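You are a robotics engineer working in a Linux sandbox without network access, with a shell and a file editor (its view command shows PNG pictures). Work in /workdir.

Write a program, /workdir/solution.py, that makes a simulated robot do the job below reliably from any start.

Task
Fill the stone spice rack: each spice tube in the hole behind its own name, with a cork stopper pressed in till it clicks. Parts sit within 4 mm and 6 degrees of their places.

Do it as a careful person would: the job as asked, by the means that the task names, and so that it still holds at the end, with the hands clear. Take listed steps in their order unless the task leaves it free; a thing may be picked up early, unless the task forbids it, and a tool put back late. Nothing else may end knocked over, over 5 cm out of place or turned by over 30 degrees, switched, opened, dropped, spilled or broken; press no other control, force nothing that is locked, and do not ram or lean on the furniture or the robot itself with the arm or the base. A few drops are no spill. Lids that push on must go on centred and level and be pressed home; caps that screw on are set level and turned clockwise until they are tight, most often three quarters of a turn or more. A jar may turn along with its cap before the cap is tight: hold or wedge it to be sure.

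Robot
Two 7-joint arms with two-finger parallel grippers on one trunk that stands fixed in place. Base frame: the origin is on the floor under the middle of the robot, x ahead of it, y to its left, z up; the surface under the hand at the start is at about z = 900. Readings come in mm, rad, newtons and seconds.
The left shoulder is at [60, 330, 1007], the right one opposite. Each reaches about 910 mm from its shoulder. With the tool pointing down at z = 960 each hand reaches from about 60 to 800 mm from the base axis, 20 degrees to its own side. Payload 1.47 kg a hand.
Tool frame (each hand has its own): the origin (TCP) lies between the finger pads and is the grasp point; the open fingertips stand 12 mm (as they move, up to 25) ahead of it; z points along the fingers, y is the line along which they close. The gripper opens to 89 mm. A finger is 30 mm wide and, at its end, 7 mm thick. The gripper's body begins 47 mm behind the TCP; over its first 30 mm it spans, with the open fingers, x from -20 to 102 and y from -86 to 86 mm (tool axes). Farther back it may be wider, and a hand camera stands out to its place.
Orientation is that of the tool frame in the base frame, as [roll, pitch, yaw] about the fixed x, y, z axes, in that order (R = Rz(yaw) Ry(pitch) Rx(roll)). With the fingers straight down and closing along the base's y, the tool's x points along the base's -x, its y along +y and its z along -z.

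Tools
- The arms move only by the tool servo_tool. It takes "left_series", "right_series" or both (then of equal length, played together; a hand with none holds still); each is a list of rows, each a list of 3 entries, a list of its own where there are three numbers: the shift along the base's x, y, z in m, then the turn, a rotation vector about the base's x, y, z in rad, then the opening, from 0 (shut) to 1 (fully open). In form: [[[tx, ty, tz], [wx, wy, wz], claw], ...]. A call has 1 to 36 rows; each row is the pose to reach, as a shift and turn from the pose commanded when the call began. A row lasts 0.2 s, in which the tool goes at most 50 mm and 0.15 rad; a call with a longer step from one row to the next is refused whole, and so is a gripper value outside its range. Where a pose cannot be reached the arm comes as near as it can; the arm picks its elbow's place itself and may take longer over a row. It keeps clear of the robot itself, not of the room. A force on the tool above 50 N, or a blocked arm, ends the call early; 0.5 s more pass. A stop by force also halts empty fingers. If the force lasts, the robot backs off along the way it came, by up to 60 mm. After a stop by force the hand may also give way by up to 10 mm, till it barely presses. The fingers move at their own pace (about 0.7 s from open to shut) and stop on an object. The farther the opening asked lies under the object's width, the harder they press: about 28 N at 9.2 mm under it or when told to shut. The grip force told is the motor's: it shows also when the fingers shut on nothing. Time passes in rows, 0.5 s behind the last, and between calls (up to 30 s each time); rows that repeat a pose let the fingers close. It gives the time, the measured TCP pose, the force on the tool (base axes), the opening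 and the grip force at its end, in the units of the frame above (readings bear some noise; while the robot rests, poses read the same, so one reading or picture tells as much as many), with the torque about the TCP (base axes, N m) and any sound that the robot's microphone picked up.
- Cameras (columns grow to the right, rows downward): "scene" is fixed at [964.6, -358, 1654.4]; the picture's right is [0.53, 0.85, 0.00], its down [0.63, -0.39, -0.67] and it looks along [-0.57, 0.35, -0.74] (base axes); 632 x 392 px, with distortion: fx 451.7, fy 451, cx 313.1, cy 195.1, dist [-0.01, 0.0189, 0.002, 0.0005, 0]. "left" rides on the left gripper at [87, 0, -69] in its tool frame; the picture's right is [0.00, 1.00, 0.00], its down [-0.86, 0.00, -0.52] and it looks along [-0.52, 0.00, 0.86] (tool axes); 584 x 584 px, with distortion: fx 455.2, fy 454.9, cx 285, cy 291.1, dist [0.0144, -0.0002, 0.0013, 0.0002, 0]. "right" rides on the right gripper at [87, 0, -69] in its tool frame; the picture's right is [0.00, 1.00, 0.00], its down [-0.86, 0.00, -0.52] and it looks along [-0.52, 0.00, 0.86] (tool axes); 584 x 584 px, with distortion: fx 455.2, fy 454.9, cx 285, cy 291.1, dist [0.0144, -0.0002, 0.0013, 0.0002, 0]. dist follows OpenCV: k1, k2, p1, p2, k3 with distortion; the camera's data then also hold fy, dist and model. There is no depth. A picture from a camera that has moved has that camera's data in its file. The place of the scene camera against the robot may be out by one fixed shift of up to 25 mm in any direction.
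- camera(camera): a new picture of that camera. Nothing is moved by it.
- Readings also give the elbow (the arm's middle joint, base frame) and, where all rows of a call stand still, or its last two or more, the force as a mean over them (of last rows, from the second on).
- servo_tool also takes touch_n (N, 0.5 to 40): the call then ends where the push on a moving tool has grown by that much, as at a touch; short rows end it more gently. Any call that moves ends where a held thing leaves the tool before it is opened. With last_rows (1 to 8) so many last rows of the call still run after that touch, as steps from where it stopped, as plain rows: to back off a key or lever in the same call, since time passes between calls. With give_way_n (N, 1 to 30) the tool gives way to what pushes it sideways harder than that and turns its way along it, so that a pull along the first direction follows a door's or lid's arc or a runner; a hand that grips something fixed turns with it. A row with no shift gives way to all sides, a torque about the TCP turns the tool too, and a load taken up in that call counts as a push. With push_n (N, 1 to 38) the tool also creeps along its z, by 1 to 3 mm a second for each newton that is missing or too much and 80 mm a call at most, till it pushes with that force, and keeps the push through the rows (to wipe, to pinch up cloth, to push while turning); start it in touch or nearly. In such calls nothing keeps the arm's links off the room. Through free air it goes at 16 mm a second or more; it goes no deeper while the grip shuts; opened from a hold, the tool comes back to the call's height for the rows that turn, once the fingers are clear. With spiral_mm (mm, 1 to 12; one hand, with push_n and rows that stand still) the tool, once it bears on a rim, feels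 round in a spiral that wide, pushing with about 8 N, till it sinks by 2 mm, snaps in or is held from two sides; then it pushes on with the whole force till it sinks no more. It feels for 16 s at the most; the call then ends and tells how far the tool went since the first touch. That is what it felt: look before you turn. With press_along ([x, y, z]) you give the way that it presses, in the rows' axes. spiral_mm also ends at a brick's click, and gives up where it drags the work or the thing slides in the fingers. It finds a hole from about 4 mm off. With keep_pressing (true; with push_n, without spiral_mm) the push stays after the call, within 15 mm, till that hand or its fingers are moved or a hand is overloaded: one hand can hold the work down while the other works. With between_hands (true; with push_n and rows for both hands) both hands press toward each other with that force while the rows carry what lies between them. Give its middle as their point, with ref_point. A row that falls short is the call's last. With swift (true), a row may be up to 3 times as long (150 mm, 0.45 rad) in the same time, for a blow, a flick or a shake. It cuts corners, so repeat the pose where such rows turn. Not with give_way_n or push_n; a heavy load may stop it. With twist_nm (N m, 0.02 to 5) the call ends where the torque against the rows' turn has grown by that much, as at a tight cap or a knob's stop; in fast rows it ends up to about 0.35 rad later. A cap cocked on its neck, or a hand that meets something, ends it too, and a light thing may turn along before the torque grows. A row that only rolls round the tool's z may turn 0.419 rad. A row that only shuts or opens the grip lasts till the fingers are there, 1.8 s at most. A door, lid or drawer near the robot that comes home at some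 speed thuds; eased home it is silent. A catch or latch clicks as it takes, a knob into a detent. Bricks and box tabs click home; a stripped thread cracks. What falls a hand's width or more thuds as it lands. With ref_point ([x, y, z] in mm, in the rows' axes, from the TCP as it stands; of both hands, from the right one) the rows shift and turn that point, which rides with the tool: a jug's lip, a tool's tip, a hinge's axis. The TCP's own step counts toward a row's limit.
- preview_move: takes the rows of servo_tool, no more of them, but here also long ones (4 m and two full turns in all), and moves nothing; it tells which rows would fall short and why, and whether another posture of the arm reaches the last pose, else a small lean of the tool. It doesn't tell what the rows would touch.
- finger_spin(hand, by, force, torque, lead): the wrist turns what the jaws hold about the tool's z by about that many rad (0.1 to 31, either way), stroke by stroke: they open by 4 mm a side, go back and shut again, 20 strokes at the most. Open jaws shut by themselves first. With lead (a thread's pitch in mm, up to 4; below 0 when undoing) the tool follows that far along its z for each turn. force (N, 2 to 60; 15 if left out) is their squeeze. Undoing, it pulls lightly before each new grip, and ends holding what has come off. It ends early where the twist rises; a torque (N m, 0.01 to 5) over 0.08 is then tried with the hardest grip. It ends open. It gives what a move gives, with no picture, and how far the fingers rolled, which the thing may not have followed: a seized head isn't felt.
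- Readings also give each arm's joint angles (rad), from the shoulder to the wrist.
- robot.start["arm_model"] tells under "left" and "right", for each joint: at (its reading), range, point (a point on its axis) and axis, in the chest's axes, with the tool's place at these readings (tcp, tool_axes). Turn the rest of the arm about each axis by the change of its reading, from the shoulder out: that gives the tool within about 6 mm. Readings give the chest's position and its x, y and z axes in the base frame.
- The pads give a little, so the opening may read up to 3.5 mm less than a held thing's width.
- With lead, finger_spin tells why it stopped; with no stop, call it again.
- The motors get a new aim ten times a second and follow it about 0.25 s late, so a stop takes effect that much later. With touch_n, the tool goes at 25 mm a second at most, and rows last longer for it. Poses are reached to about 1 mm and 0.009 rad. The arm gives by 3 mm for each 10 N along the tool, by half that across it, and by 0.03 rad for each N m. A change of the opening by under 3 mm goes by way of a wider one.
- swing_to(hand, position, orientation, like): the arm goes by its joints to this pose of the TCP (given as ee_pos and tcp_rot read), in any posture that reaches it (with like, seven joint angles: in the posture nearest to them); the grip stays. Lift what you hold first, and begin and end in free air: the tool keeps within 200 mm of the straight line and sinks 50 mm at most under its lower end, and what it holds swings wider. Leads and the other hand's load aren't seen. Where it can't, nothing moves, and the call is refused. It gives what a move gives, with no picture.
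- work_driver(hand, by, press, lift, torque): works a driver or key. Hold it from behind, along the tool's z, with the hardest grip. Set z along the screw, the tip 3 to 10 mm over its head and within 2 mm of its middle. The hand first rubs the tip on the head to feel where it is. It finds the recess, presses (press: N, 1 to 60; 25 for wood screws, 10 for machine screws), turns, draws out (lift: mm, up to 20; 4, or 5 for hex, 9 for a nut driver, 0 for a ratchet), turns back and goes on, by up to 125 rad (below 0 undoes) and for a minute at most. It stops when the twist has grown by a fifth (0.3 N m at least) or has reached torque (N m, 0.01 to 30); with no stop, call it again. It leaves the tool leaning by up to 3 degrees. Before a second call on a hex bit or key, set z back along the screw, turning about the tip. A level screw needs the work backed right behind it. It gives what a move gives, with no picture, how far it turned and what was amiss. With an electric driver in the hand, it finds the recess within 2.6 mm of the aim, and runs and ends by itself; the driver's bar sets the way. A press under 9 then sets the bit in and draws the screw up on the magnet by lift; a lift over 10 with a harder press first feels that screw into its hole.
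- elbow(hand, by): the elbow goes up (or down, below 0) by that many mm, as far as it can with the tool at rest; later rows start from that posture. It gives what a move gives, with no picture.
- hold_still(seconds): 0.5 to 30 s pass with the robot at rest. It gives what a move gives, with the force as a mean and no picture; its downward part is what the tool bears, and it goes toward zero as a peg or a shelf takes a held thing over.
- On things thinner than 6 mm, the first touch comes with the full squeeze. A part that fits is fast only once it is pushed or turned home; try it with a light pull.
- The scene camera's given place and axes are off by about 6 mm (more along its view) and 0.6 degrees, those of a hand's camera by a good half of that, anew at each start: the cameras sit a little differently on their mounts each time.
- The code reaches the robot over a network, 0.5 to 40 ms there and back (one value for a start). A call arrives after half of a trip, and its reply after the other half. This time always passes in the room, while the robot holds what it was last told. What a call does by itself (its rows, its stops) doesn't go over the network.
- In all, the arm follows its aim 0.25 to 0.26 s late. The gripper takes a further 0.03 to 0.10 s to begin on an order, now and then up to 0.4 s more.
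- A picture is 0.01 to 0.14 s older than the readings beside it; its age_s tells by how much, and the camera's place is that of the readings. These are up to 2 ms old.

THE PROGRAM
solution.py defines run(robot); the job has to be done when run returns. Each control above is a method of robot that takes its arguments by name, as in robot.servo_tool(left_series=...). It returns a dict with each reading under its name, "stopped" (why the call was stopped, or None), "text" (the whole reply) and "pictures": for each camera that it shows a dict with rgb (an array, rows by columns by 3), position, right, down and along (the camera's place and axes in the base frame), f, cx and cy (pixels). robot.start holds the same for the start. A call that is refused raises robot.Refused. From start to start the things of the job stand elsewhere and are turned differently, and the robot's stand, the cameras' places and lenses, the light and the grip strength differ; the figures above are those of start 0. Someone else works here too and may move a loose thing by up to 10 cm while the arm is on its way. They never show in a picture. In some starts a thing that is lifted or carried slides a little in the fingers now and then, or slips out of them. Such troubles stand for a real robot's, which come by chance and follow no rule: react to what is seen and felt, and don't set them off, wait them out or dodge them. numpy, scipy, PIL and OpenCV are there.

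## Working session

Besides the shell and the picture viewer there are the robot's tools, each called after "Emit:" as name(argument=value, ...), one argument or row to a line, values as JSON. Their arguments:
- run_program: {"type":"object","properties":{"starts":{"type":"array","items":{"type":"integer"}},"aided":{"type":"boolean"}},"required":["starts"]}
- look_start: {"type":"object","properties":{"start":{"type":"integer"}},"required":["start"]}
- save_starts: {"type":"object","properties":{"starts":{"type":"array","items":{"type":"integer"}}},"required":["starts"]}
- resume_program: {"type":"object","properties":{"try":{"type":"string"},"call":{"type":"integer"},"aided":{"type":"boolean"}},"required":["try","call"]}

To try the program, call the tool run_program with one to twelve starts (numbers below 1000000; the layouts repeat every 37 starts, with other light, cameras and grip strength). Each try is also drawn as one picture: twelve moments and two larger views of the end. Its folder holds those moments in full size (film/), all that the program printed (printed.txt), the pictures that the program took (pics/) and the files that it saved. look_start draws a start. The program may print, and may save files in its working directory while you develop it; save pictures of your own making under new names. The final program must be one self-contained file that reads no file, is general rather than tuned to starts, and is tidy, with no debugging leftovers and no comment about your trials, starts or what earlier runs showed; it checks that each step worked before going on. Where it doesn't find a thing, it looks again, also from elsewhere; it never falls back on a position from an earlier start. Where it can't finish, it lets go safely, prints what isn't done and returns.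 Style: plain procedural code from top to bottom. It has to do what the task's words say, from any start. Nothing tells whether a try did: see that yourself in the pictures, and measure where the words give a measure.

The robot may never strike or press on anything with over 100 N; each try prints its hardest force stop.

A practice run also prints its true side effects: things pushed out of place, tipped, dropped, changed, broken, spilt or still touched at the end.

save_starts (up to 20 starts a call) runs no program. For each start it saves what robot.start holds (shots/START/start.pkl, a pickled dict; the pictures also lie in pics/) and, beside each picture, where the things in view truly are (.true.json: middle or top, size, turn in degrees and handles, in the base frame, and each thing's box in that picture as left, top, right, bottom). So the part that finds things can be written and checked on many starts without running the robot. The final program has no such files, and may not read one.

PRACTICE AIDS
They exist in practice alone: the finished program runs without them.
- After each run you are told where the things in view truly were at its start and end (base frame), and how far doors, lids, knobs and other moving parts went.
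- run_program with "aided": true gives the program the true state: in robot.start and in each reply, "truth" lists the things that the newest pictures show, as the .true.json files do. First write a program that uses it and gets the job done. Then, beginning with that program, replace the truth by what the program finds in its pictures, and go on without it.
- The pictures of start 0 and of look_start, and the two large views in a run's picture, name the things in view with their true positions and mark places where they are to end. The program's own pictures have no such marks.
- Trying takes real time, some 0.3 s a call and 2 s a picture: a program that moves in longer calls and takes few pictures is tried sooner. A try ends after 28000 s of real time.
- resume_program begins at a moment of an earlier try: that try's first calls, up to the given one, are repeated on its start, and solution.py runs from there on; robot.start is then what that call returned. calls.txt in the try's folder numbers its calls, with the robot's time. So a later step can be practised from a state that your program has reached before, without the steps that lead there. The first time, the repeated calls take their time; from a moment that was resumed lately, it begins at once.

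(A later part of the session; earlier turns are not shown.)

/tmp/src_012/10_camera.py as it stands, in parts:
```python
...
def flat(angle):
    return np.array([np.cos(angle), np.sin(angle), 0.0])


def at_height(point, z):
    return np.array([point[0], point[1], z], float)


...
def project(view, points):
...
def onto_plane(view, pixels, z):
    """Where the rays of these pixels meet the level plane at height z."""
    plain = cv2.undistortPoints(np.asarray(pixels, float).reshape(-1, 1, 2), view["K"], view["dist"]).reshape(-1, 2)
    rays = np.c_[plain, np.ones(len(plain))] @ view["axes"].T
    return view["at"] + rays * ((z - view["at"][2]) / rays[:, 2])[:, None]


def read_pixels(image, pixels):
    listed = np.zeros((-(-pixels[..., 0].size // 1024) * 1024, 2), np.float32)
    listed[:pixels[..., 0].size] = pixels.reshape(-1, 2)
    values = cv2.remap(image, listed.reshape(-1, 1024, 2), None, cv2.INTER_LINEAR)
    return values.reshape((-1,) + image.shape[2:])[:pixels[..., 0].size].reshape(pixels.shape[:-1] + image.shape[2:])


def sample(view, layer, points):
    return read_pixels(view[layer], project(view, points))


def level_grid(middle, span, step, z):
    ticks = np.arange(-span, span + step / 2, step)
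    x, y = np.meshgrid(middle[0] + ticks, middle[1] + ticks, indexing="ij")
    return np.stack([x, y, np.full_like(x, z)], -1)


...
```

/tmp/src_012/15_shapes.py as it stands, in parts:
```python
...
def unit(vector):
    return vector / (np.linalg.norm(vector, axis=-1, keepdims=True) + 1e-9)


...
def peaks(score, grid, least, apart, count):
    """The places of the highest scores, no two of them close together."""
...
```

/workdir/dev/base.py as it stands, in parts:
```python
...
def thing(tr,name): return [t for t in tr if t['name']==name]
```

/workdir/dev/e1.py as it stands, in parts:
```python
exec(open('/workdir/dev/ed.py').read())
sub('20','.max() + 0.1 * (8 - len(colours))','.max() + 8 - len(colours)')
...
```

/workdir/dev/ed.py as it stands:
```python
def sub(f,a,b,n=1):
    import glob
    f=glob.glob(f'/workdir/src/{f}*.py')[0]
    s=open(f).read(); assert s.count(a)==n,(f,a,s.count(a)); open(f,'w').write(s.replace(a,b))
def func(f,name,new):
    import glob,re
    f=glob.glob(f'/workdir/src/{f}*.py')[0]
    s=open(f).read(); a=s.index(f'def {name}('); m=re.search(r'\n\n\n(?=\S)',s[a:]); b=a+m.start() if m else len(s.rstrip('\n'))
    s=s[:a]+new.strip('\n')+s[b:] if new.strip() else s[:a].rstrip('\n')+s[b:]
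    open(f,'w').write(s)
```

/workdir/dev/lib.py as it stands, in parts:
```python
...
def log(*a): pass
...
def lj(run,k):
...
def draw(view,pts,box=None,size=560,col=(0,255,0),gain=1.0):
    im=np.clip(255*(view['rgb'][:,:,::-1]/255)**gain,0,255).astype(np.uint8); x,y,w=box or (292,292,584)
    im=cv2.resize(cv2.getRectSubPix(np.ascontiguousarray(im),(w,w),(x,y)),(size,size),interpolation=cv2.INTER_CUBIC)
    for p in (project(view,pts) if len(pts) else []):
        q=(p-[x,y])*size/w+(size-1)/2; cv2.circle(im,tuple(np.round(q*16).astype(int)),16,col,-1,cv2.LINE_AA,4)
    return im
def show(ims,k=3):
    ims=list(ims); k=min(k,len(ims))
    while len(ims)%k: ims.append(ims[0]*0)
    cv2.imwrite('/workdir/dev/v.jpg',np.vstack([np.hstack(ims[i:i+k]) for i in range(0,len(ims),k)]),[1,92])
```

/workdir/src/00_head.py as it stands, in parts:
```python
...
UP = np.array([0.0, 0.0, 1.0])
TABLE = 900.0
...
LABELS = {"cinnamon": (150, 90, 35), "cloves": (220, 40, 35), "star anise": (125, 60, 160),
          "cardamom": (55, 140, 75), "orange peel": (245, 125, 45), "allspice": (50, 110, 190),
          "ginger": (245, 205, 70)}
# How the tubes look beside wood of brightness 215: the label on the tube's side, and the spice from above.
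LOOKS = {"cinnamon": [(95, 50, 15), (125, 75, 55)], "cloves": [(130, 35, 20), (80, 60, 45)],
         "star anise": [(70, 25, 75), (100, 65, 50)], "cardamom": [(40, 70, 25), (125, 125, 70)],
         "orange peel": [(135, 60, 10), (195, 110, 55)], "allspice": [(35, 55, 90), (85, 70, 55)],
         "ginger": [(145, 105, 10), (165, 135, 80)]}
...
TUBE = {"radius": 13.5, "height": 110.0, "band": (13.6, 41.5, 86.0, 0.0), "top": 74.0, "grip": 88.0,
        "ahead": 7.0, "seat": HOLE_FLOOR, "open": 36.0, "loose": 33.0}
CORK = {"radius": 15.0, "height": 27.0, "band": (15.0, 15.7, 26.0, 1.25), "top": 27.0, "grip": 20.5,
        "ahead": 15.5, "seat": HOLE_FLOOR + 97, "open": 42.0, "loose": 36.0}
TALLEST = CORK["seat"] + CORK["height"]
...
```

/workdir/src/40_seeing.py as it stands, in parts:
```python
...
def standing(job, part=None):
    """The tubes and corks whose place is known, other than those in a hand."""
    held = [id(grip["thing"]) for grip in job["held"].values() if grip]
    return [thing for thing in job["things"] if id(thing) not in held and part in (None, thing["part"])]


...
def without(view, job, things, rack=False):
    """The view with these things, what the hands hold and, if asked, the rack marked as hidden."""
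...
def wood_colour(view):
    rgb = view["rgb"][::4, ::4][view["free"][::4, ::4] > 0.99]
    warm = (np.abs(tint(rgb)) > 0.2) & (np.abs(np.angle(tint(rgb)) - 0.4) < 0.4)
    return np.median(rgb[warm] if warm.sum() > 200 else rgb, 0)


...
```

```bash
cd /workdir && for s in 40 46 50 57; do echo == $s; grep 'DROP\|^dev\|find_tubes\|is_that' runs/013_start$s/log.txt; grep -B1 'CLOSE' runs/013_start$s/log.txt | grep PIC | awk '{printf "%s ", $2}'; echo; grep -B1 'SURVEY' runs/013_start$s/log.txt | grep PIC | awk '{printf "%s ", $2}'; echo; done
```

```text
== 40
find_tubes 0 7 0
find_tubes 3 7 9.688206442430785
find_tubes 7 7 29.005239689167688
DROPPED 0 [ 674.4 -132.3 1089.5]
DROPPED 1 [ 496.6 -185.1 1088.9]
DROPPED 2 [ 477.3  -68.1 1089.5]
DROPPED 3 [ 555.8  -67.  1090.5]
DROPPED 4 [ 612.7 -210.6 1088.6]
is_that_tube 0.0
DROPPED 5 [ 480.4  179.8 1141.5]
is_that_tube 0.0
DROPPED 6 [ 587.3   21.3 1141.2]
DROP star anise tube [553.0, -25.0, 914.0] 12.0 90 [27.0, 27.0, 110.0]
DROP cork stopper [616.0, 8.0, 913.0] 19.0 180 [30.0, 30.0, 27.0]
43 44 45 46 
38 39 40 41 42 
== 46
find_tubes 0 7 0
find_tubes 7 7 21.891940906386182
DROPPED 0 [ 416.8 -156.8 1092.1]
DROPPED 1 [ 484.3 -246.4 1087.9]
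DROPPED 2 [ 395.6 -211.1 1090.1]
DROPPED 3 [ 486.1 -167.9 1088.8]
DROPPED 4 [ 667.9 -164.1 1090.5]
is_that_tube 0.0
DROPPED 5 [ 441.6  118.7 1142. ]
is_that_tube 0.0
DROPPED 6 [ 525.4  -66.8 1137.3]
DROP cardamom tube [551.0, -62.0, 914.0] 102.0 90 [27.0, 27.0, 110.0]
DROP ginger tube [334.0, 153.0, 913.0] -128.0 90 [27.0, 27.0, 110.0]
DROP cork stopper [394.0, -113.0, 913.0] 138.0 180 [30.0, 30.0, 27.0]
DROP cork stopper [1505.0, 263.0, 914.0] -99.0 73 [30.0, 30.0, 27.0]
dev the right hand was held up on its way
dev the right hand was held up on its way
DROP cork stopper [512.0, -120.0, 914.0] -65.0 73 [30.0, 30.0, 27.0]
DROP cork stopper [490.0, -247.0, 914.0] -112.0 73 [30.0, 30.0, 27.0]
DROP cork stopper [615.0, -265.0, 913.0] 17.0 180 [30.0, 30.0, 27.0]
43 44 45 46 47 48 49 50 51 52 53 54 
38 39 40 41 42 
== 50
find_tubes 0 7 0
find_tubes 7 7 11.060371687655405
find_tubes 7 7 22.14895673797875
DROPPED 0 [ 522.7 -442.2 1090.9]
DROPPED 1 [ 513.7 -297.3 1089.1]
DROPPED 2 [ 695.3 -226.4 1087.8]
DROPPED 3 [ 693.  -361.9 1089.9]
DROPPED 4 [ 565.9 -302.7 1091. ]
is_that_tube 0.0
DROPPED 5 [ 499.4  -81.1 1136.2]
is_that_tube 0.0
DROPPED 6 [ 629.    99.7 1141.8]
DROP orange peel tube [891.0, 194.0, 914.0] -2.0 90 [27.0, 27.0, 110.0]
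DROP ginger tube [606.0, -95.0, 914.0] -92.0 90 [27.0, 27.0, 110.0]
DROP cork stopper [663.0, -658.0, 913.0] -29.0 180 [30.0, 30.0, 27.0]
DROP cork stopper [542.0, -183.0, 913.0] 86.0 180 [30.0, 30.0, 27.0]
DROP cork stopper [729.0, -234.0, 914.0] -86.0 73 [30.0, 30.0, 27.0]
DROP cork stopper [978.0, -463.0, 915.0] 112.0 90 [30.0, 30.0, 27.0]
43 44 45 46 47 48 49 50 51 52 53 54 
38 39 40 41 42 
== 57
find_tubes 0 7 0
find_tubes 4 7 16.58778964204115
find_tubes 7 7 29.524527321336194
DROPPED 0 [ 684.1 -170.9 1089.2]
DROPPED 1 [ 490.1 -123.2 1088.2]
DROPPED 2 [ 531.5 -258.9 1090.7]
DROPPED 3 [ 593.  -165.4 1091.1]
DROPPED 4 [ 566.2  -68.6 1088.9]
is_that_tube 0.0
DROPPED 5 [ 500.2    0.4 1140.9]
is_that_tube 0.0
DROPPED 6 [ 545.4  -45.7 1139.8]
DROP orange peel tube [467.0, -26.0, 913.0] 84.0 90 [27.0, 27.0, 110.0]
DROP cork stopper [562.0, -67.0, 913.0] -8.0 180 [30.0, 30.0, 27.0]
DROP cork stopper [517.0, -224.0, 913.0] 94.0 180 [30.0, 30.0, 27.0]
43 44 45 46 47 48 
38 39 40 41 42 
```

```bash
cd /workdir && cat > dev/t19.py <<'E'
exec(open('/workdir/dev/lib.py').read())
ims=[]
for k in (38,39,40,42):
    job,h,v=lj('013_start46',k); ims.append(draw(v,[],size=500))
for k in (43,45):
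    job,h,v=lj('013_start46',k); ims.append(draw(v,[],size=500))
for k in (47,49,51):
    job,h,v=lj('013_start46',k); ims.append(draw(v,[],box=(285,290,240),size=500))
show(ims)
E
python dev/t19.py
```

```text
(no output)
```

View /workdir/dev/v.jpg

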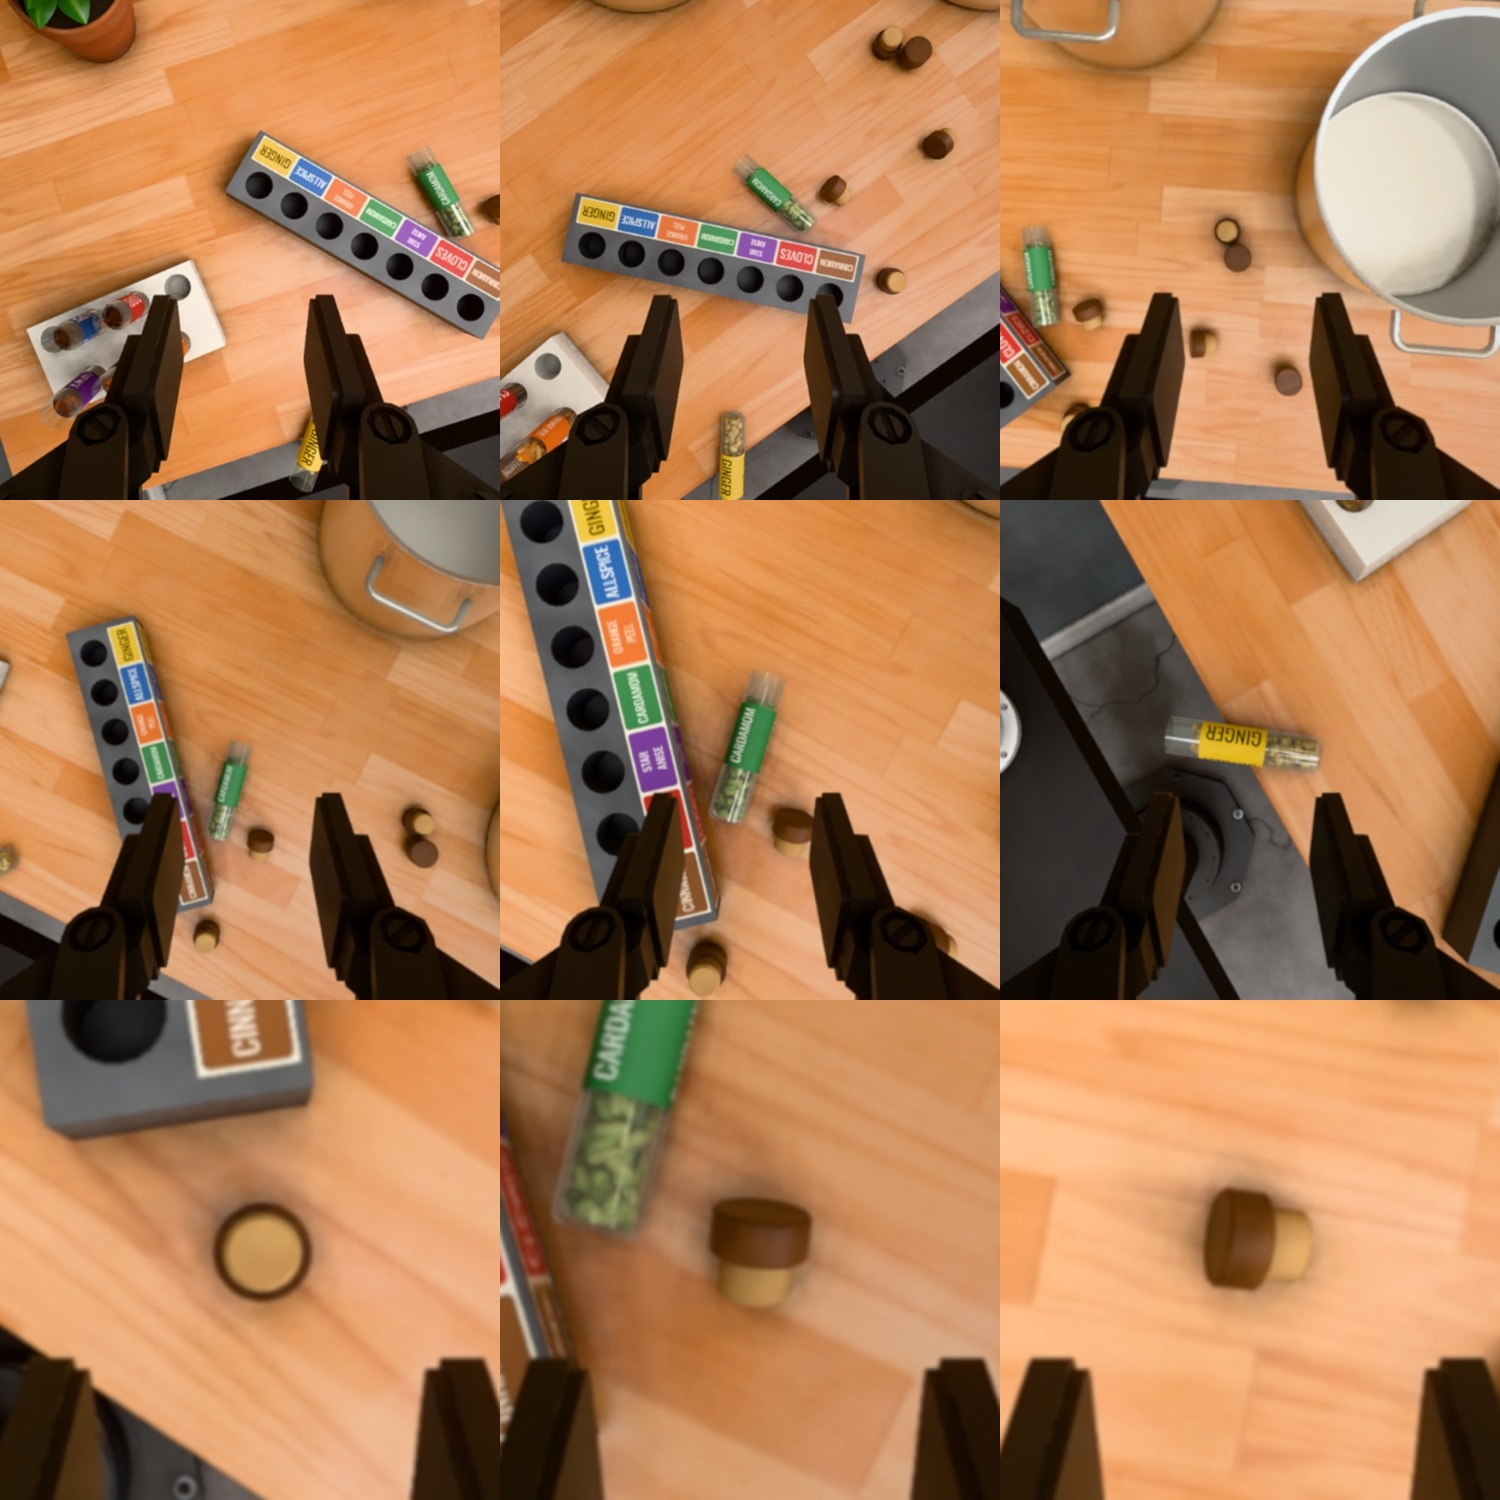

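```bash
cd /workdir && cat > dev/t20.py <<'E'
exec(open('/workdir/dev/lib.py').read())
ims=[]
for run,k in (('013_start57',43),('013_start57',39),('013_start50',43),('013_start50',42),('013_start40',43),('013_start57',41)):
    job,h,v=lj(run,k); ims.append(draw(v,[],size=400))
    rgb=v['rgb']; w=wood_colour(v); d=v['log']-np.log(w+14)
    ok=((np.abs(d-d.mean(2,keepdims=True)).max(2)<0.2)&(np.abs(d[...,0])<0.25)&(v['free']>0.99)).astype(np.float32)
    loc=cv2.GaussianBlur(d*ok[...,None],(0,0),15)/(cv2.GaussianBlur(ok,(0,0),15)[...,None]+0.02)
    ims.append(cv2.resize(np.clip(128+110*(d-loc),0,255).astype(np.uint8)[:,:,::-1],(400,400)))
show(ims,4)
E
python dev/t20.py; ls dev/*.py; grep -l 'plan_step' dev/*.py
```

```text
dev/base.py
dev/build.py
dev/crop.py
dev/devlog.py
dev/dropexp.py
dev/e1.py
dev/ed.py
dev/geo.py
dev/lib.py
dev/mont.py
dev/sheet.py
dev/t1.py
dev/t10.py
dev/t11.py
dev/t12.py
dev/t13.py
dev/t14.py
dev/t15.py
dev/t16.py
dev/t17.py
dev/t18.py
dev/t19.py
dev/t2.py
dev/t20.py
dev/t3.py
dev/t4.py
dev/t5.py
dev/t6.py
dev/t7.py
dev/t8.py
dev/t9.py
dev/tr.py
```

View /workdir/dev/v.jpg

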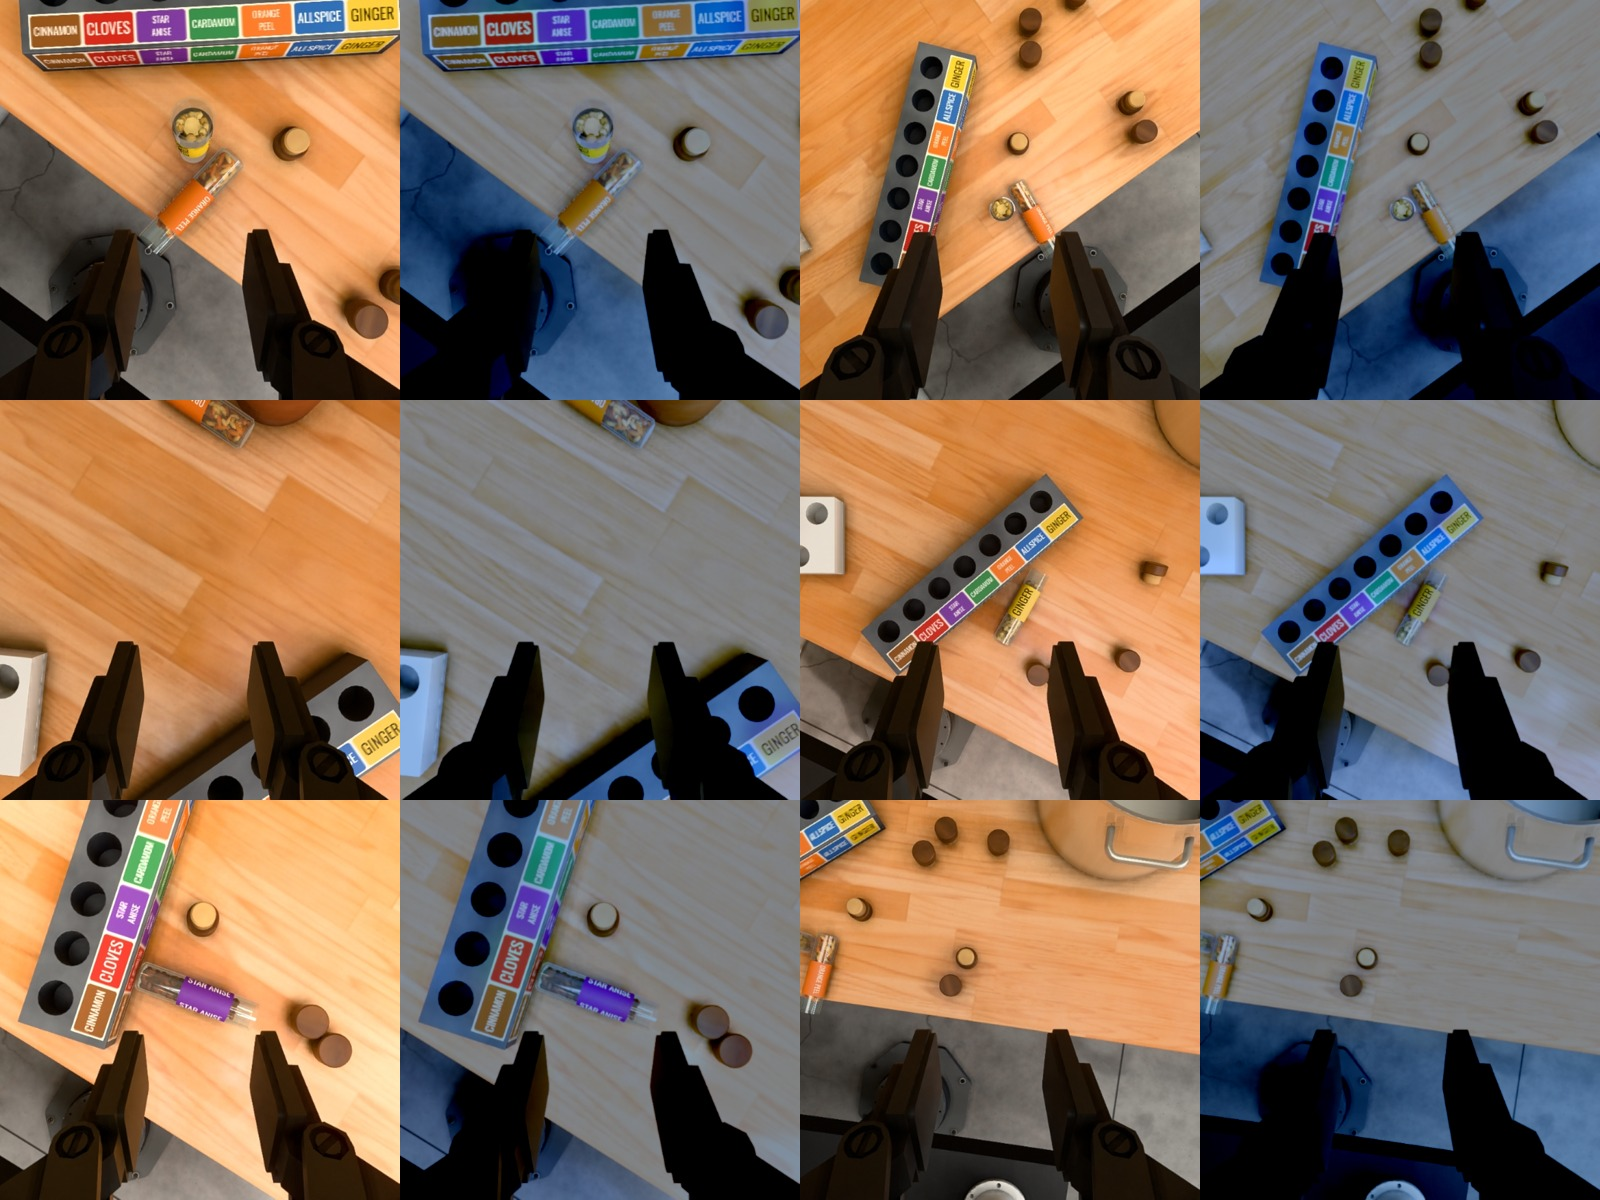

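```bash
cd /workdir && cat > src/45_fallen.py <<'E'
# ---------------------------------------------------------------- finding a part that has fallen


def against_wood(view):
    """The view with a layer that has each pixel's colour relative to the table round it."""
    colour = view["log"] - np.log(wood_colour(view) + 14)
    hue = np.abs(colour - colour.mean(2, keepdims=True)).max(2, keepdims=True)
    wood = np.float32((hue < 0.2) & (np.abs(colour[..., :1]) < 0.25)) * view["free"][..., None]
    around = cv2.GaussianBlur(colour * wood, (0, 0), 15) / (cv2.GaussianBlur(wood, (0, 0), 15)[..., None] + 0.02)
    return {**view, "contrast": np.float32(colour - around)}


def pieces(thing):
    """A part as cylinders along its axis: radius, lower and upper end, and colour relative to the wood."""
    if thing["part"] is CORK:
        shapes = [(14.7, 14.7, 27, (100, 58, 35)), (11.2, 0, 14.7, (200, 150, 85))]
    else:
        shapes = [(13.5, 41.5, 86, 0.85 * np.array(LABELS[thing["name"]])),
                  (13.3, 0, 41.5, 0.5 * np.add(LOOKS[thing["name"]][1], (170, 125, 100))),
                  (13.3, 86, 110, (195, 140, 105))]
    return [(*shape, np.log(np.add(colour, 14) / np.add(WOOD, 14))) for *shape, colour in shapes]


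def portrait(eye, thing, foot, axis):
    """Points that cover a part and a margin round it as seen from the eye, and the colour to expect at each."""
    middle, size = foot + axis * thing["part"]["height"] / 2, thing["part"]["height"] / 2 + 12
    side = unit(np.cross(eye - middle, axis + 1e-3))
    cells = level_grid((0, 0), size, size / 13, 0).reshape(-1, 3)
    points = middle + cells[:, :1] * side * 22 / size + cells[:, 1:2] * unit(np.cross(eye - middle, side))
    rays = (points - foot)[:, None] + np.arange(-40, 40)[:, None] * unit(points - eye)[:, None]
    heights = rays @ axis
    radii = np.sqrt(np.maximum((rays ** 2).sum(-1) - heights ** 2, 0))
    colours, nearest = np.zeros_like(points), np.full(len(points), np.inf)
    for radius, low, high, colour in pieces(thing):
        inside = (radii < radius) & (heights > low) & (heights < high)
        hit = inside.any(1) & (inside.argmax(1) < nearest)
        colours[hit], nearest[hit] = colour, inside.argmax(1)[hit]
    return points, colours


def match_portrait(view, thing, poses, span, step):
    """The best of the poses (the band's middle and the axis), each also tried shifted: likeness, middle, axis."""
    best = (0.0, *poses[0])
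    shifts = level_grid((0, 0), span, step, 0).reshape(-1, 3)
    for middle, axis in poses:
        points, colours = portrait(view["at"], thing, middle - axis * band_height(thing["part"]), axis)
        pixels = project(view, points) + (project(view, middle + shifts) - project(view, middle))[:, None]
        seen = read_pixels(view["contrast"], pixels) * read_pixels(view["free"], pixels)[..., None]
        likeness = unit(seen.reshape(len(shifts), -1)) @ unit(colours.ravel())
        if likeness.max() > best[0]:
            best = (likeness.max(), middle + shifts[likeness.argmax()], axis)
    return best


def band_height(part):
    return (part["band"][1] + part["band"][2]) / 2


def leaning(heading, lean):
    return np.sin(lean) * flat(heading) + np.cos(lean) * UP


def fit_resting(view, thing, place, span):
    """How the part rests on the table near this place: likeness to the picture, its band's middle, its axis."""
    poses = [(at_height(place, TABLE + height), leaning(heading, lean)) for lean, height in thing["part"]["rests"]
             for heading in (np.arange(0, 6.28, np.pi / 12) if 0 < lean < 3 else [0])]
    _, middle, axis = match_portrait(view, thing, poses, span, 2.0)
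    for turn, step in ((0.06, 1.0), (0.02, 0.4)):
        poses = [(middle, Rotation.from_rotvec(k * turn * UP).apply(axis)) for k in range(-2, 3)]
        likeness, middle, axis = match_portrait(view, thing, poses, 3 * step, step)
    return likeness, middle, axis


def spot_strays(job, view, thing, middle):
    """Places where the view may show this part resting on the table, the likeliest first."""
    view = against_wood(without(view, job, standing(job), rack=True))
    grid, colour = level_grid(middle, 280, 2.5, TABLE + 15), pieces(thing)[0][3]
    seen = sample(view, "contrast", grid)
    share = seen @ colour / (colour @ colour)
    like = np.float32(np.clip(np.minimum(share, 1) - np.linalg.norm(np.cross(seen, colour), axis=-1) / (colour @ colour), 0, 1))
    like *= sample(view, "free", grid)
    blobs = cv2.GaussianBlur(like, (0, 0), 3.5) - cv2.GaussianBlur(like, (0, 0), 9)
    fits = [fit_resting(view, thing, place, 10) for place in peaks(blobs, grid, 0.08, 35, 6)]
    log("spot_strays", [(round(a, 2), b, c) for a, b, c in fits])
    return [place for likeness, place, _ in sorted(fits, key=lambda fit: -fit[0]) if likeness > 0.6]
E
cat > /tmp/e3.py <<'E'
exec(open('/workdir/dev/ed.py').read())
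sub('00','''# How the tubes look beside wood of brightness 215: the label on the tube's side, and the spice from above.
''','''# How the tubes look in light that gives the table this colour: the label on the side, and the spice from above.
WOOD = (220, 143, 87)
''')
sub('40','''* 215 /''','''* max(WOOD) /''')
sub('00','''"open": 36.0, "loose": 33.0}''','''"open": 36.0, "loose": 33.0,
        "rests": [(np.pi / 2, 13.5)], "tilts": (-0.66, 1.26)}''')
sub('00','''"open": 42.0, "loose": 36.0}''','''"open": 42.0, "loose": 36.0,
        "rests": [(0.0, 20.85), (1.27, 15.9), (np.pi, 6.15)], "tilts": (-0.46, 1.02)}''')
E
python /tmp/e3.py; cat > dev/t21.py <<'E'
exec(open('/workdir/dev/lib.py').read())
import sys
def log(*a): global LAST; LAST=a
for run in ('013_start40','013_start46','013_start50','013_start57'):
    n=len(glob.glob(f'/workdir/runs/{run}/j*.pkl'))
    for k in range(38,n+1):
        job,h,v=lj(run,k); T=job['truth']
        mid=onto_plane(v,[[292,292]],TABLE)[0]
        things=[{'part':CORK}]+[{'part':TUBE,'name':nm} for nm in LABELS if all(t.get('name')!=nm for t in job['things'])]
        for th in things:
            t0=time.time(); spot_strays(job,v,th,mid); dt=time.time()-t0
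            nm=th.get('name','cork'); TT=[t for t in T if t['name'].startswith(nm) and all(np.linalg.norm(o['foot'][:2]-t['centre'][:2])>5 for o in job['things']) and sample(v,'free',np.array([t['centre']],float))[0]>0.99 and t['centre'][2]>890]
            out=[]; got=[]
            for l,m,a in LAST[1]:
                c=m+a*(th['part']['height']/2-band_height(th['part']))
                t=min(TT,key=lambda t:np.linalg.norm(c[:2]-t['centre'][:2])) if TT else None
                if t and np.linalg.norm(c[:2]-t['centre'][:2])<25:
                    got.append(id(t)); out.append(f"{l:.2f}:{np.linalg.norm(c[:2]-t['centre'][:2]):.1f}mm {np.degrees(np.arccos(a[2])):.0f}/{t['tilt']}"+(f" y{(np.degrees(np.arctan2(a[1],a[0]))-t['yaw'])%360:.0f}" if 5<t['tilt']<170 else ''))
                elif l>0.5: out.append(f"FALSE {l:.2f}")
            miss=[t['tilt'] for t in TT if id(t) not in got]
            if out or miss: print(run[4:],k,nm,' | '.join(out),'MISS' if miss else '',miss or '',f'{dt:.1f}s')
E
python dev/t21.py
```

```text
start40 38 cork FALSE 0.68 | FALSE 0.69 | FALSE 0.81 | 0.83:19.1mm 73/180 | FALSE 0.69 | FALSE 0.68   3.4s
start40 38 star anise 0.76:1.3mm 90/90 y270 | FALSE 0.52 | FALSE 0.62 | FALSE 0.64   2.2s
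start40 38 cardamom FALSE 0.57 | FALSE 0.62 | FALSE 0.60 | FALSE 0.69 | 0.53:14.1mm 90/0 | FALSE 0.57   2.4s
start40 39 cork FALSE 0.78 | FALSE 0.75 | FALSE 0.69 | FALSE 0.76 | FALSE 0.67 | FALSE 0.73 MISS [180] 3.6s
start40 39 star anise 0.80:2.5mm 90/90 y268   1.6s
start40 39 cardamom FALSE 0.56 | FALSE 0.55 | FALSE 0.62 | FALSE 0.61 | FALSE 0.59   3.9s
start40 40 cork FALSE 0.67 | FALSE 0.73 | FALSE 0.68 | FALSE 0.84 | FALSE 0.71 | FALSE 0.65   3.6s
start40 40 star anise FALSE 0.61 MISS [90] 0.7s
start40 40 cardamom FALSE 0.62 | FALSE 0.64 | FALSE 0.53   1.4s
start40 41 cork FALSE 0.76 | FALSE 0.71 | FALSE 0.72 | FALSE 0.57 | FALSE 0.65 | FALSE 0.75 MISS [180] 2.7s
start40 41 star anise 0.69:11.4mm 90/90 y272   0.6s
start40 41 cardamom FALSE 0.57 | FALSE 0.60 | FALSE 0.58 | FALSE 0.72 | FALSE 0.55 | FALSE 0.57   2.2s
start40 42 cork FALSE 0.76 | FALSE 0.73 | FALSE 0.71 | FALSE 0.72 | FALSE 0.79 | FALSE 0.63 MISS [180] 2.2s
start40 42 star anise 0.77:3.4mm 90/90 y270 | FALSE 0.64 | FALSE 0.60   1.2s
start40 42 cardamom FALSE 0.63 | FALSE 0.63 | FALSE 0.65 | FALSE 0.61 | FALSE 0.69 | FALSE 0.59   2.1s
start40 43 cork FALSE 0.82 | FALSE 0.77 | FALSE 0.71 | FALSE 0.74 | 0.86:0.3mm 180/180 | FALSE 0.59   2.2s
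start40 43 star anise 0.81:3.0mm 90/90 y271 | FALSE 0.65 | FALSE 0.61 | FALSE 0.63   1.6s
start40 43 cardamom FALSE 0.64 | FALSE 0.71 | FALSE 0.66 | FALSE 0.55   1.6s
start40 44 cork FALSE 0.76 | FALSE 0.70 | FALSE 0.78 | FALSE 0.79 | FALSE 0.78 | FALSE 0.79 MISS [180] 2.4s
start40 44 star anise 0.63:2.2mm 90/90 y266   0.7s
start40 44 cardamom FALSE 0.62 | FALSE 0.54 | FALSE 0.52 | FALSE 0.58   2.7s
start40 45 cork FALSE 0.70 | FALSE 0.57 | 0.58:16.0mm 73/180   1.2s
start40 45 star anise 0.69:6.3mm 90/90 y265   0.5s
start40 46 cork FALSE 0.70 | FALSE 0.72 | FALSE 0.78 | FALSE 0.75 | FALSE 0.79 | FALSE 0.79 MISS [180] 2.2s
start40 46 star anise 0.62:4.3mm 90/90 y260   0.6s
start40 46 cardamom FALSE 0.60   0.5s
start46 38 cork FALSE 0.67 | FALSE 0.75 | FALSE 0.72 | FALSE 0.73 | FALSE 0.65 | FALSE 0.66   2.4s
start46 38 cardamom 0.60:7.9mm 90/90 y265 | 0.60:7.6mm 90/90 y263 | FALSE 0.58 | FALSE 0.60 | 0.48:23.1mm 90/90 y91   2.1s
start46 39 cork FALSE 0.79 | FALSE 0.75 | FALSE 0.82 | FALSE 0.74 | FALSE 0.77 | FALSE 0.73 MISS [180, 73, 73, 180] 2.7s
start46 39 cardamom 0.68:2.6mm 90/90 y268 | FALSE 0.71 | FALSE 0.68 | 0.65:9.0mm 90/90 y267 | FALSE 0.58   2.6s
start46 39 ginger  MISS [90] 0.2s
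start46 40 cork FALSE 0.64 | FALSE 0.62 | FALSE 0.63 | FALSE 0.63 | FALSE 0.60 | 0.64:4.7mm 73/180 MISS [73, 73] 2.4s
start46 40 cardamom 0.69:5.5mm 90/90 y270 | FALSE 0.62 | FALSE 0.61 | FALSE 0.59 | FALSE 0.65   2.3s
start46 41 cork FALSE 0.79 | FALSE 0.77 | FALSE 0.75 | FALSE 0.76 | FALSE 0.74 | FALSE 0.68 MISS [180, 73, 73, 180] 2.4s
start46 41 cardamom 0.74:5.0mm 90/90 y267 | FALSE 0.59 | FALSE 0.60 | FALSE 0.56 | FALSE 0.57 | FALSE 0.69   2.8s
start46 42 cork FALSE 0.67 | 0.71:5.8mm 73/73 y246 | FALSE 0.81 | FALSE 0.76 | FALSE 0.65 | 0.61:12.9mm 73/180 MISS [180] 2.9s
start46 42 cardamom 0.70:3.2mm 90/90 y267 | 0.64:5.3mm 90/90 y90 | FALSE 0.59   1.2s
start46 43 cork FALSE 0.69 | 0.75:6.2mm 73/73 y217 | 0.68:15.7mm 73/180 | FALSE 0.74 | FALSE 0.61   2.5s
start46 43 cardamom 0.65:16.8mm 90/90 y93 | 0.60:18.2mm 90/90 y212   1.3s
start46 44 cork FALSE 0.81 | FALSE 0.66 | FALSE 0.69 | FALSE 0.73 | FALSE 0.70 | FALSE 0.72 MISS [180, 73, 180] 3.3s
start46 44 cardamom 0.69:2.4mm 90/90 y268 | FALSE 0.52 | 0.62:3.4mm 90/90 y90 | FALSE 0.51   2.0s
start46 45 cork FALSE 0.73 | FALSE 0.69 | FALSE 0.71 | FALSE 0.69 | FALSE 0.68 | FALSE 0.69   3.3s
start46 45 cardamom FALSE 0.65 | FALSE 0.61 | FALSE 0.65 | FALSE 0.59 | FALSE 0.61 | FALSE 0.64   3.3s
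start46 45 ginger 0.53:18.0mm 90/90 y65   0.7s
start46 46 cork FALSE 0.75 | FALSE 0.71 | FALSE 0.70 | FALSE 0.76 | FALSE 0.70 | FALSE 0.71   3.3s
start46 46 cardamom FALSE 0.54 | FALSE 0.58 | FALSE 0.56 | FALSE 0.61 | FALSE 0.52 | FALSE 0.63   3.1s
start46 46 ginger  MISS [90] 0.2s
start46 47 cork FALSE 0.74 | FALSE 0.72 | FALSE 0.73 | FALSE 0.74 | FALSE 0.72 | FALSE 0.73 MISS [180, 73, 73] 3.3s
start46 47 cardamom 0.69:14.3mm 90/90 y267 | FALSE 0.65 | FALSE 0.60 | FALSE 0.52 | FALSE 0.57   3.2s
start46 48 cork FALSE 0.75 | FALSE 0.73 | FALSE 0.73 | FALSE 0.77 | FALSE 0.76 | FALSE 0.74 MISS [180, 73, 73] 3.3s
start46 48 cardamom 0.67:12.7mm 90/90 y266 | FALSE 0.54 | FALSE 0.66 | FALSE 0.51 | FALSE 0.60   3.4s
start46 49 cork FALSE 0.70 | 0.72:8.6mm 73/73 y257 | FALSE 0.64 MISS [73, 180] 1.9s
start46 49 cardamom 0.70:1.8mm 90/90 y272 | 0.63:17.1mm 90/90 y273   1.3s
start46 50 cork FALSE 0.77 | FALSE 0.73 | FALSE 0.74 | FALSE 0.71 | FALSE 0.63 | FALSE 0.66 MISS [73, 180] 3.2s
start46 50 cardamom 0.71:1.3mm 90/90 y268 | FALSE 0.56 | 0.63:1.5mm 90/90 y88 | FALSE 0.59 | FALSE 0.62   3.2s
start46 51 cork FALSE 0.77 | FALSE 0.69 | 0.65:20.3mm 73/180 | FALSE 0.61 | FALSE 0.68 | FALSE 0.67 MISS [73, 73, 180] 3.2s
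start46 51 cardamom 0.78:5.2mm 90/90 y267 | FALSE 0.60 | FALSE 0.57 | 0.56:21.8mm 90/90 y88   1.8s
start46 52 cork FALSE 0.79 | FALSE 0.78 | FALSE 0.75 | FALSE 0.75 | FALSE 0.70 | FALSE 0.68 MISS [180, 73, 73, 180] 2.9s
start46 52 cardamom 0.72:5.2mm 90/90 y267 | FALSE 0.69 | FALSE 0.54 | FALSE 0.64   2.3s
start46 53 cork FALSE 0.75 | FALSE 0.68 | FALSE 0.69 | 0.71:6.5mm 73/73 y266 | FALSE 0.66 | 0.62:2.3mm 73/180 MISS [73] 2.7s
start46 54 cork FALSE 0.71 | FALSE 0.69 | FALSE 0.70 | 0.75:22.3mm 73/180 | FALSE 0.62 | FALSE 0.63 MISS [73, 73] 3.3s
start46 54 cardamom 0.61:19.3mm 90/90 y77 | FALSE 0.59 | FALSE 0.62 | 0.57:12.5mm 90/90 y260   2.7s
start50 38 cork FALSE 0.68 | FALSE 0.82 | FALSE 0.69 | FALSE 0.70 | FALSE 0.69 | FALSE 0.71   3.2s
start50 38 orange peel FALSE 0.61 | FALSE 0.54 | FALSE 0.81 | FALSE 0.60 | FALSE 0.66   3.2s
start50 38 ginger  MISS [90] 0.2s
start50 39 cork FALSE 0.75 | FALSE 0.74 | FALSE 0.73 | FALSE 0.74 | FALSE 0.70 | FALSE 0.72 MISS [180] 3.2s
start50 39 orange peel FALSE 0.82 | FALSE 0.65 | FALSE 0.53 | FALSE 0.56 | FALSE 0.58 | FALSE 0.65   2.6s
start50 39 ginger  MISS [90] 0.2s
start50 40 cork FALSE 0.81 | FALSE 0.76 | FALSE 0.77 | 0.78:1.1mm 73/73 y102 | FALSE 0.69 | FALSE 0.74 MISS [180] 2.6s
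start50 40 orange peel FALSE 0.74 | FALSE 0.61 | FALSE 0.65 | FALSE 0.68 | FALSE 0.65 | FALSE 0.61   2.4s
start50 40 ginger  MISS [90] 0.2s
start50 41 cork FALSE 0.79 | FALSE 0.75 | FALSE 0.75 | FALSE 0.67 | FALSE 0.70 | FALSE 0.72 MISS [180, 73] 2.3s
start50 41 orange peel FALSE 0.73 | FALSE 0.63 | FALSE 0.61 | FALSE 0.60 | FALSE 0.67 | FALSE 0.60   2.1s
start50 41 ginger  MISS [90] 0.1s
start50 42 cork FALSE 0.75 | FALSE 0.72 | 0.81:4.1mm 73/73 y149 | FALSE 0.68 | FALSE 0.64 | FALSE 0.65   2.6s
start50 42 orange peel FALSE 0.64 | FALSE 0.59 | FALSE 0.74 | FALSE 0.59   3.0s
start50 42 ginger  MISS [90] 0.2s
start50 43 cork FALSE 0.71 | FALSE 0.71 | FALSE 0.74 | FALSE 0.80 | FALSE 0.74 | FALSE 0.70   2.9s
start50 43 orange peel FALSE 0.69 | FALSE 0.63 | FALSE 0.55 | FALSE 0.58 | FALSE 0.52 | FALSE 0.53   2.9s
start50 44 cork FALSE 0.70 | FALSE 0.81 | FALSE 0.79 | FALSE 0.77 | FALSE 0.63 | FALSE 0.73   2.4s
start50 44 orange peel FALSE 0.77 | FALSE 0.57 | FALSE 0.53   2.4s
start50 44 ginger  MISS [90] 0.1s
start50 45 cork 0.83:16.3mm 73/73 y298 | FALSE 0.65 | FALSE 0.63 | FALSE 0.66 | FALSE 0.51 | FALSE 0.54   2.1s
start50 45 orange peel FALSE 0.63 | FALSE 0.56 | FALSE 0.59 | FALSE 0.60   2.1s
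start50 45 ginger  MISS [90] 0.1s
start50 46 cork FALSE 0.82 | FALSE 0.76 | FALSE 0.79 | FALSE 0.79 | FALSE 0.77 | 0.88:5.2mm 73/73 y128 MISS [180] 2.2s
start50 46 orange peel FALSE 0.66 | FALSE 0.55 | FALSE 0.52 | FALSE 0.71 | FALSE 0.58   2.5s
start50 46 ginger  MISS [90] 0.2s
start50 47 cork 0.63:20.3mm 0/180 | FALSE 0.63 | FALSE 0.64 | FALSE 0.60   1.6s
start50 47 orange peel FALSE 0.62   1.5s
start50 48 cork FALSE 0.78 | FALSE 0.76 | 0.82:0.5mm 180/180 | FALSE 0.74 | FALSE 0.71 | FALSE 0.71   2.4s
start50 48 orange peel FALSE 0.54   1.1s
start50 49 cork FALSE 0.77 | FALSE 0.75 | FALSE 0.77 | 0.76:18.2mm 73/73 y358 | FALSE 0.67 | FALSE 0.70 MISS [180] 2.2s
start50 49 orange peel FALSE 0.72 | FALSE 0.55 | FALSE 0.61 | FALSE 0.72 | FALSE 0.61 | FALSE 0.52   2.2s
start50 49 ginger  MISS [90] 0.1s
start50 50 cork FALSE 0.79 | FALSE 0.78 | FALSE 0.71 | FALSE 0.79 | FALSE 0.80 | FALSE 0.69 MISS [180, 73] 2.4s
start50 50 orange peel FALSE 0.68 | FALSE 0.56 | FALSE 0.73 | FALSE 0.60   2.2s
start50 50 ginger  MISS [90] 0.1s
start50 51 cork 0.85:13.5mm 73/73 y282 | FALSE 0.58 | FALSE 0.66 | FALSE 0.65 | FALSE 0.64 | FALSE 0.67   2.2s
start50 51 orange peel FALSE 0.67 | FALSE 0.54 | FALSE 0.52 | FALSE 0.51   2.3s
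start50 51 ginger  MISS [90] 0.1s
start50 52 cork FALSE 0.82 | FALSE 0.79 | 0.85:0.9mm 73/73 y102 | FALSE 0.71 | FALSE 0.72 | FALSE 0.71   2.2s
start50 52 orange peel FALSE 0.71 | FALSE 0.55 | FALSE 0.68 | FALSE 0.72 | FALSE 0.55 | FALSE 0.57   2.4s
start50 52 ginger  MISS [90] 0.1s
start50 53 cork 0.82:2.1mm 73/90 y275 | FALSE 0.64 | FALSE 0.66 | FALSE 0.65 | FALSE 0.64 | FALSE 0.71   2.2s
start50 53 orange peel FALSE 0.67 | FALSE 0.62 | FALSE 0.55 | FALSE 0.63 | FALSE 0.52   2.1s
start50 54 cork FALSE 0.80 | FALSE 0.79 | FALSE 0.78 | FALSE 0.67 | FALSE 0.74 | FALSE 0.77 MISS [180] 2.0s
start50 54 orange peel FALSE 0.61 | FALSE 0.58 | FALSE 0.62 | FALSE 0.51   1.7s
start57 38 cork 0.82:3.8mm 73/180 | FALSE 0.67 | FALSE 0.81 | FALSE 0.63 | FALSE 0.72 | FALSE 0.72   2.0s
start57 38 orange peel 0.69:10.1mm 90/90 y97 | FALSE 0.76 | FALSE 0.53 | FALSE 0.67 | FALSE 0.56   1.9s
start57 38 ginger  MISS [0] 0.1s
start57 39 cork FALSE 0.79 | 0.72:2.1mm 73/0 | FALSE 0.77 | FALSE 0.74 | FALSE 0.62 | 0.73:16.9mm 73/180 MISS [180] 2.0s
start57 39 orange peel 0.65:6.6mm 90/90 y103 | FALSE 0.63 | FALSE 0.61 | FALSE 0.56 | FALSE 0.51 | FALSE 0.54   2.0s
start57 39 ginger  MISS [0] 0.1s
start57 40 cork FALSE 0.72 | 0.76:22.4mm 73/180 | FALSE 0.64 | FALSE 0.74 | FALSE 0.75 | FALSE 0.63   2.1s
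start57 40 orange peel FALSE 0.68 | FALSE 0.59 | FALSE 0.63 | FALSE 0.69 | FALSE 0.52   2.0s
start57 41 cork 0.80:12.5mm 73/0 | FALSE 0.76 | 0.72:22.5mm 73/180 | FALSE 0.71 | FALSE 0.74 | FALSE 0.74 MISS [180] 2.2s
start57 41 orange peel FALSE 0.69 | FALSE 0.53 | FALSE 0.67 | 0.50:14.4mm 90/90 y187 | FALSE 0.54 | 0.51:19.1mm 90/90 y91   2.1s
start57 42 cork FALSE 0.72 | FALSE 0.72 | FALSE 0.72 | 0.79:0.8mm 180/180 | FALSE 0.74 | FALSE 0.62   2.1s
start57 42 orange peel FALSE 0.71 | FALSE 0.58 | FALSE 0.58 | FALSE 0.56 | FALSE 0.53 | FALSE 0.53   2.0s
start57 43 cork FALSE 0.64 | FALSE 0.66 | 0.79:17.7mm 73/180 | FALSE 0.67 | FALSE 0.71 | FALSE 0.66   2.1s
start57 43 orange peel 0.71:7.2mm 90/90 y89 | FALSE 0.60 | FALSE 0.51 | 0.52:18.1mm 90/90 y270 | FALSE 0.55 | FALSE 0.56   2.0s
start57 43 ginger  MISS [0] 0.1s
start57 44 cork FALSE 0.77 | FALSE 0.72 | 0.80:17.6mm 73/180 | FALSE 0.76 | 0.69:3.1mm 73/0 | FALSE 0.72 MISS [180] 2.3s
start57 44 orange peel 0.63:5.3mm 90/90 y96 | FALSE 0.57 | FALSE 0.56   1.7s
start57 44 ginger  MISS [0] 0.1s
start57 45 cork FALSE 0.76 | FALSE 0.83 | FALSE 0.70 | 0.60:17.1mm 73/180 | FALSE 0.59 | FALSE 0.52   2.0s
start57 45 orange peel FALSE 0.62 | FALSE 0.60   1.4s
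start57 45 ginger  MISS [0] 0.1s
start57 46 cork FALSE 0.79 | FALSE 0.75 | FALSE 0.70 | FALSE 0.82 | 0.83:19.6mm 73/180 | FALSE 0.79   2.0s
start57 46 orange peel FALSE 0.52 | FALSE 0.72   2.0s
start57 46 ginger  MISS [0] 0.1s
start57 47 cork 0.84:2.7mm 73/0 | FALSE 0.76 | FALSE 0.68 | FALSE 0.68 | 0.73:22.6mm 73/180 | FALSE 0.69 MISS [180] 2.1s
start57 47 orange peel FALSE 0.63 | FALSE 0.57 | FALSE 0.57   1.8s
start57 48 cork FALSE 0.80 | 0.87:3.1mm 73/0 | FALSE 0.82 | FALSE 0.77 | FALSE 0.71 | FALSE 0.79 MISS [180, 180] 2.1s
start57 48 orange peel FALSE 0.60 | FALSE 0.71 | FALSE 0.64   2.5s
```

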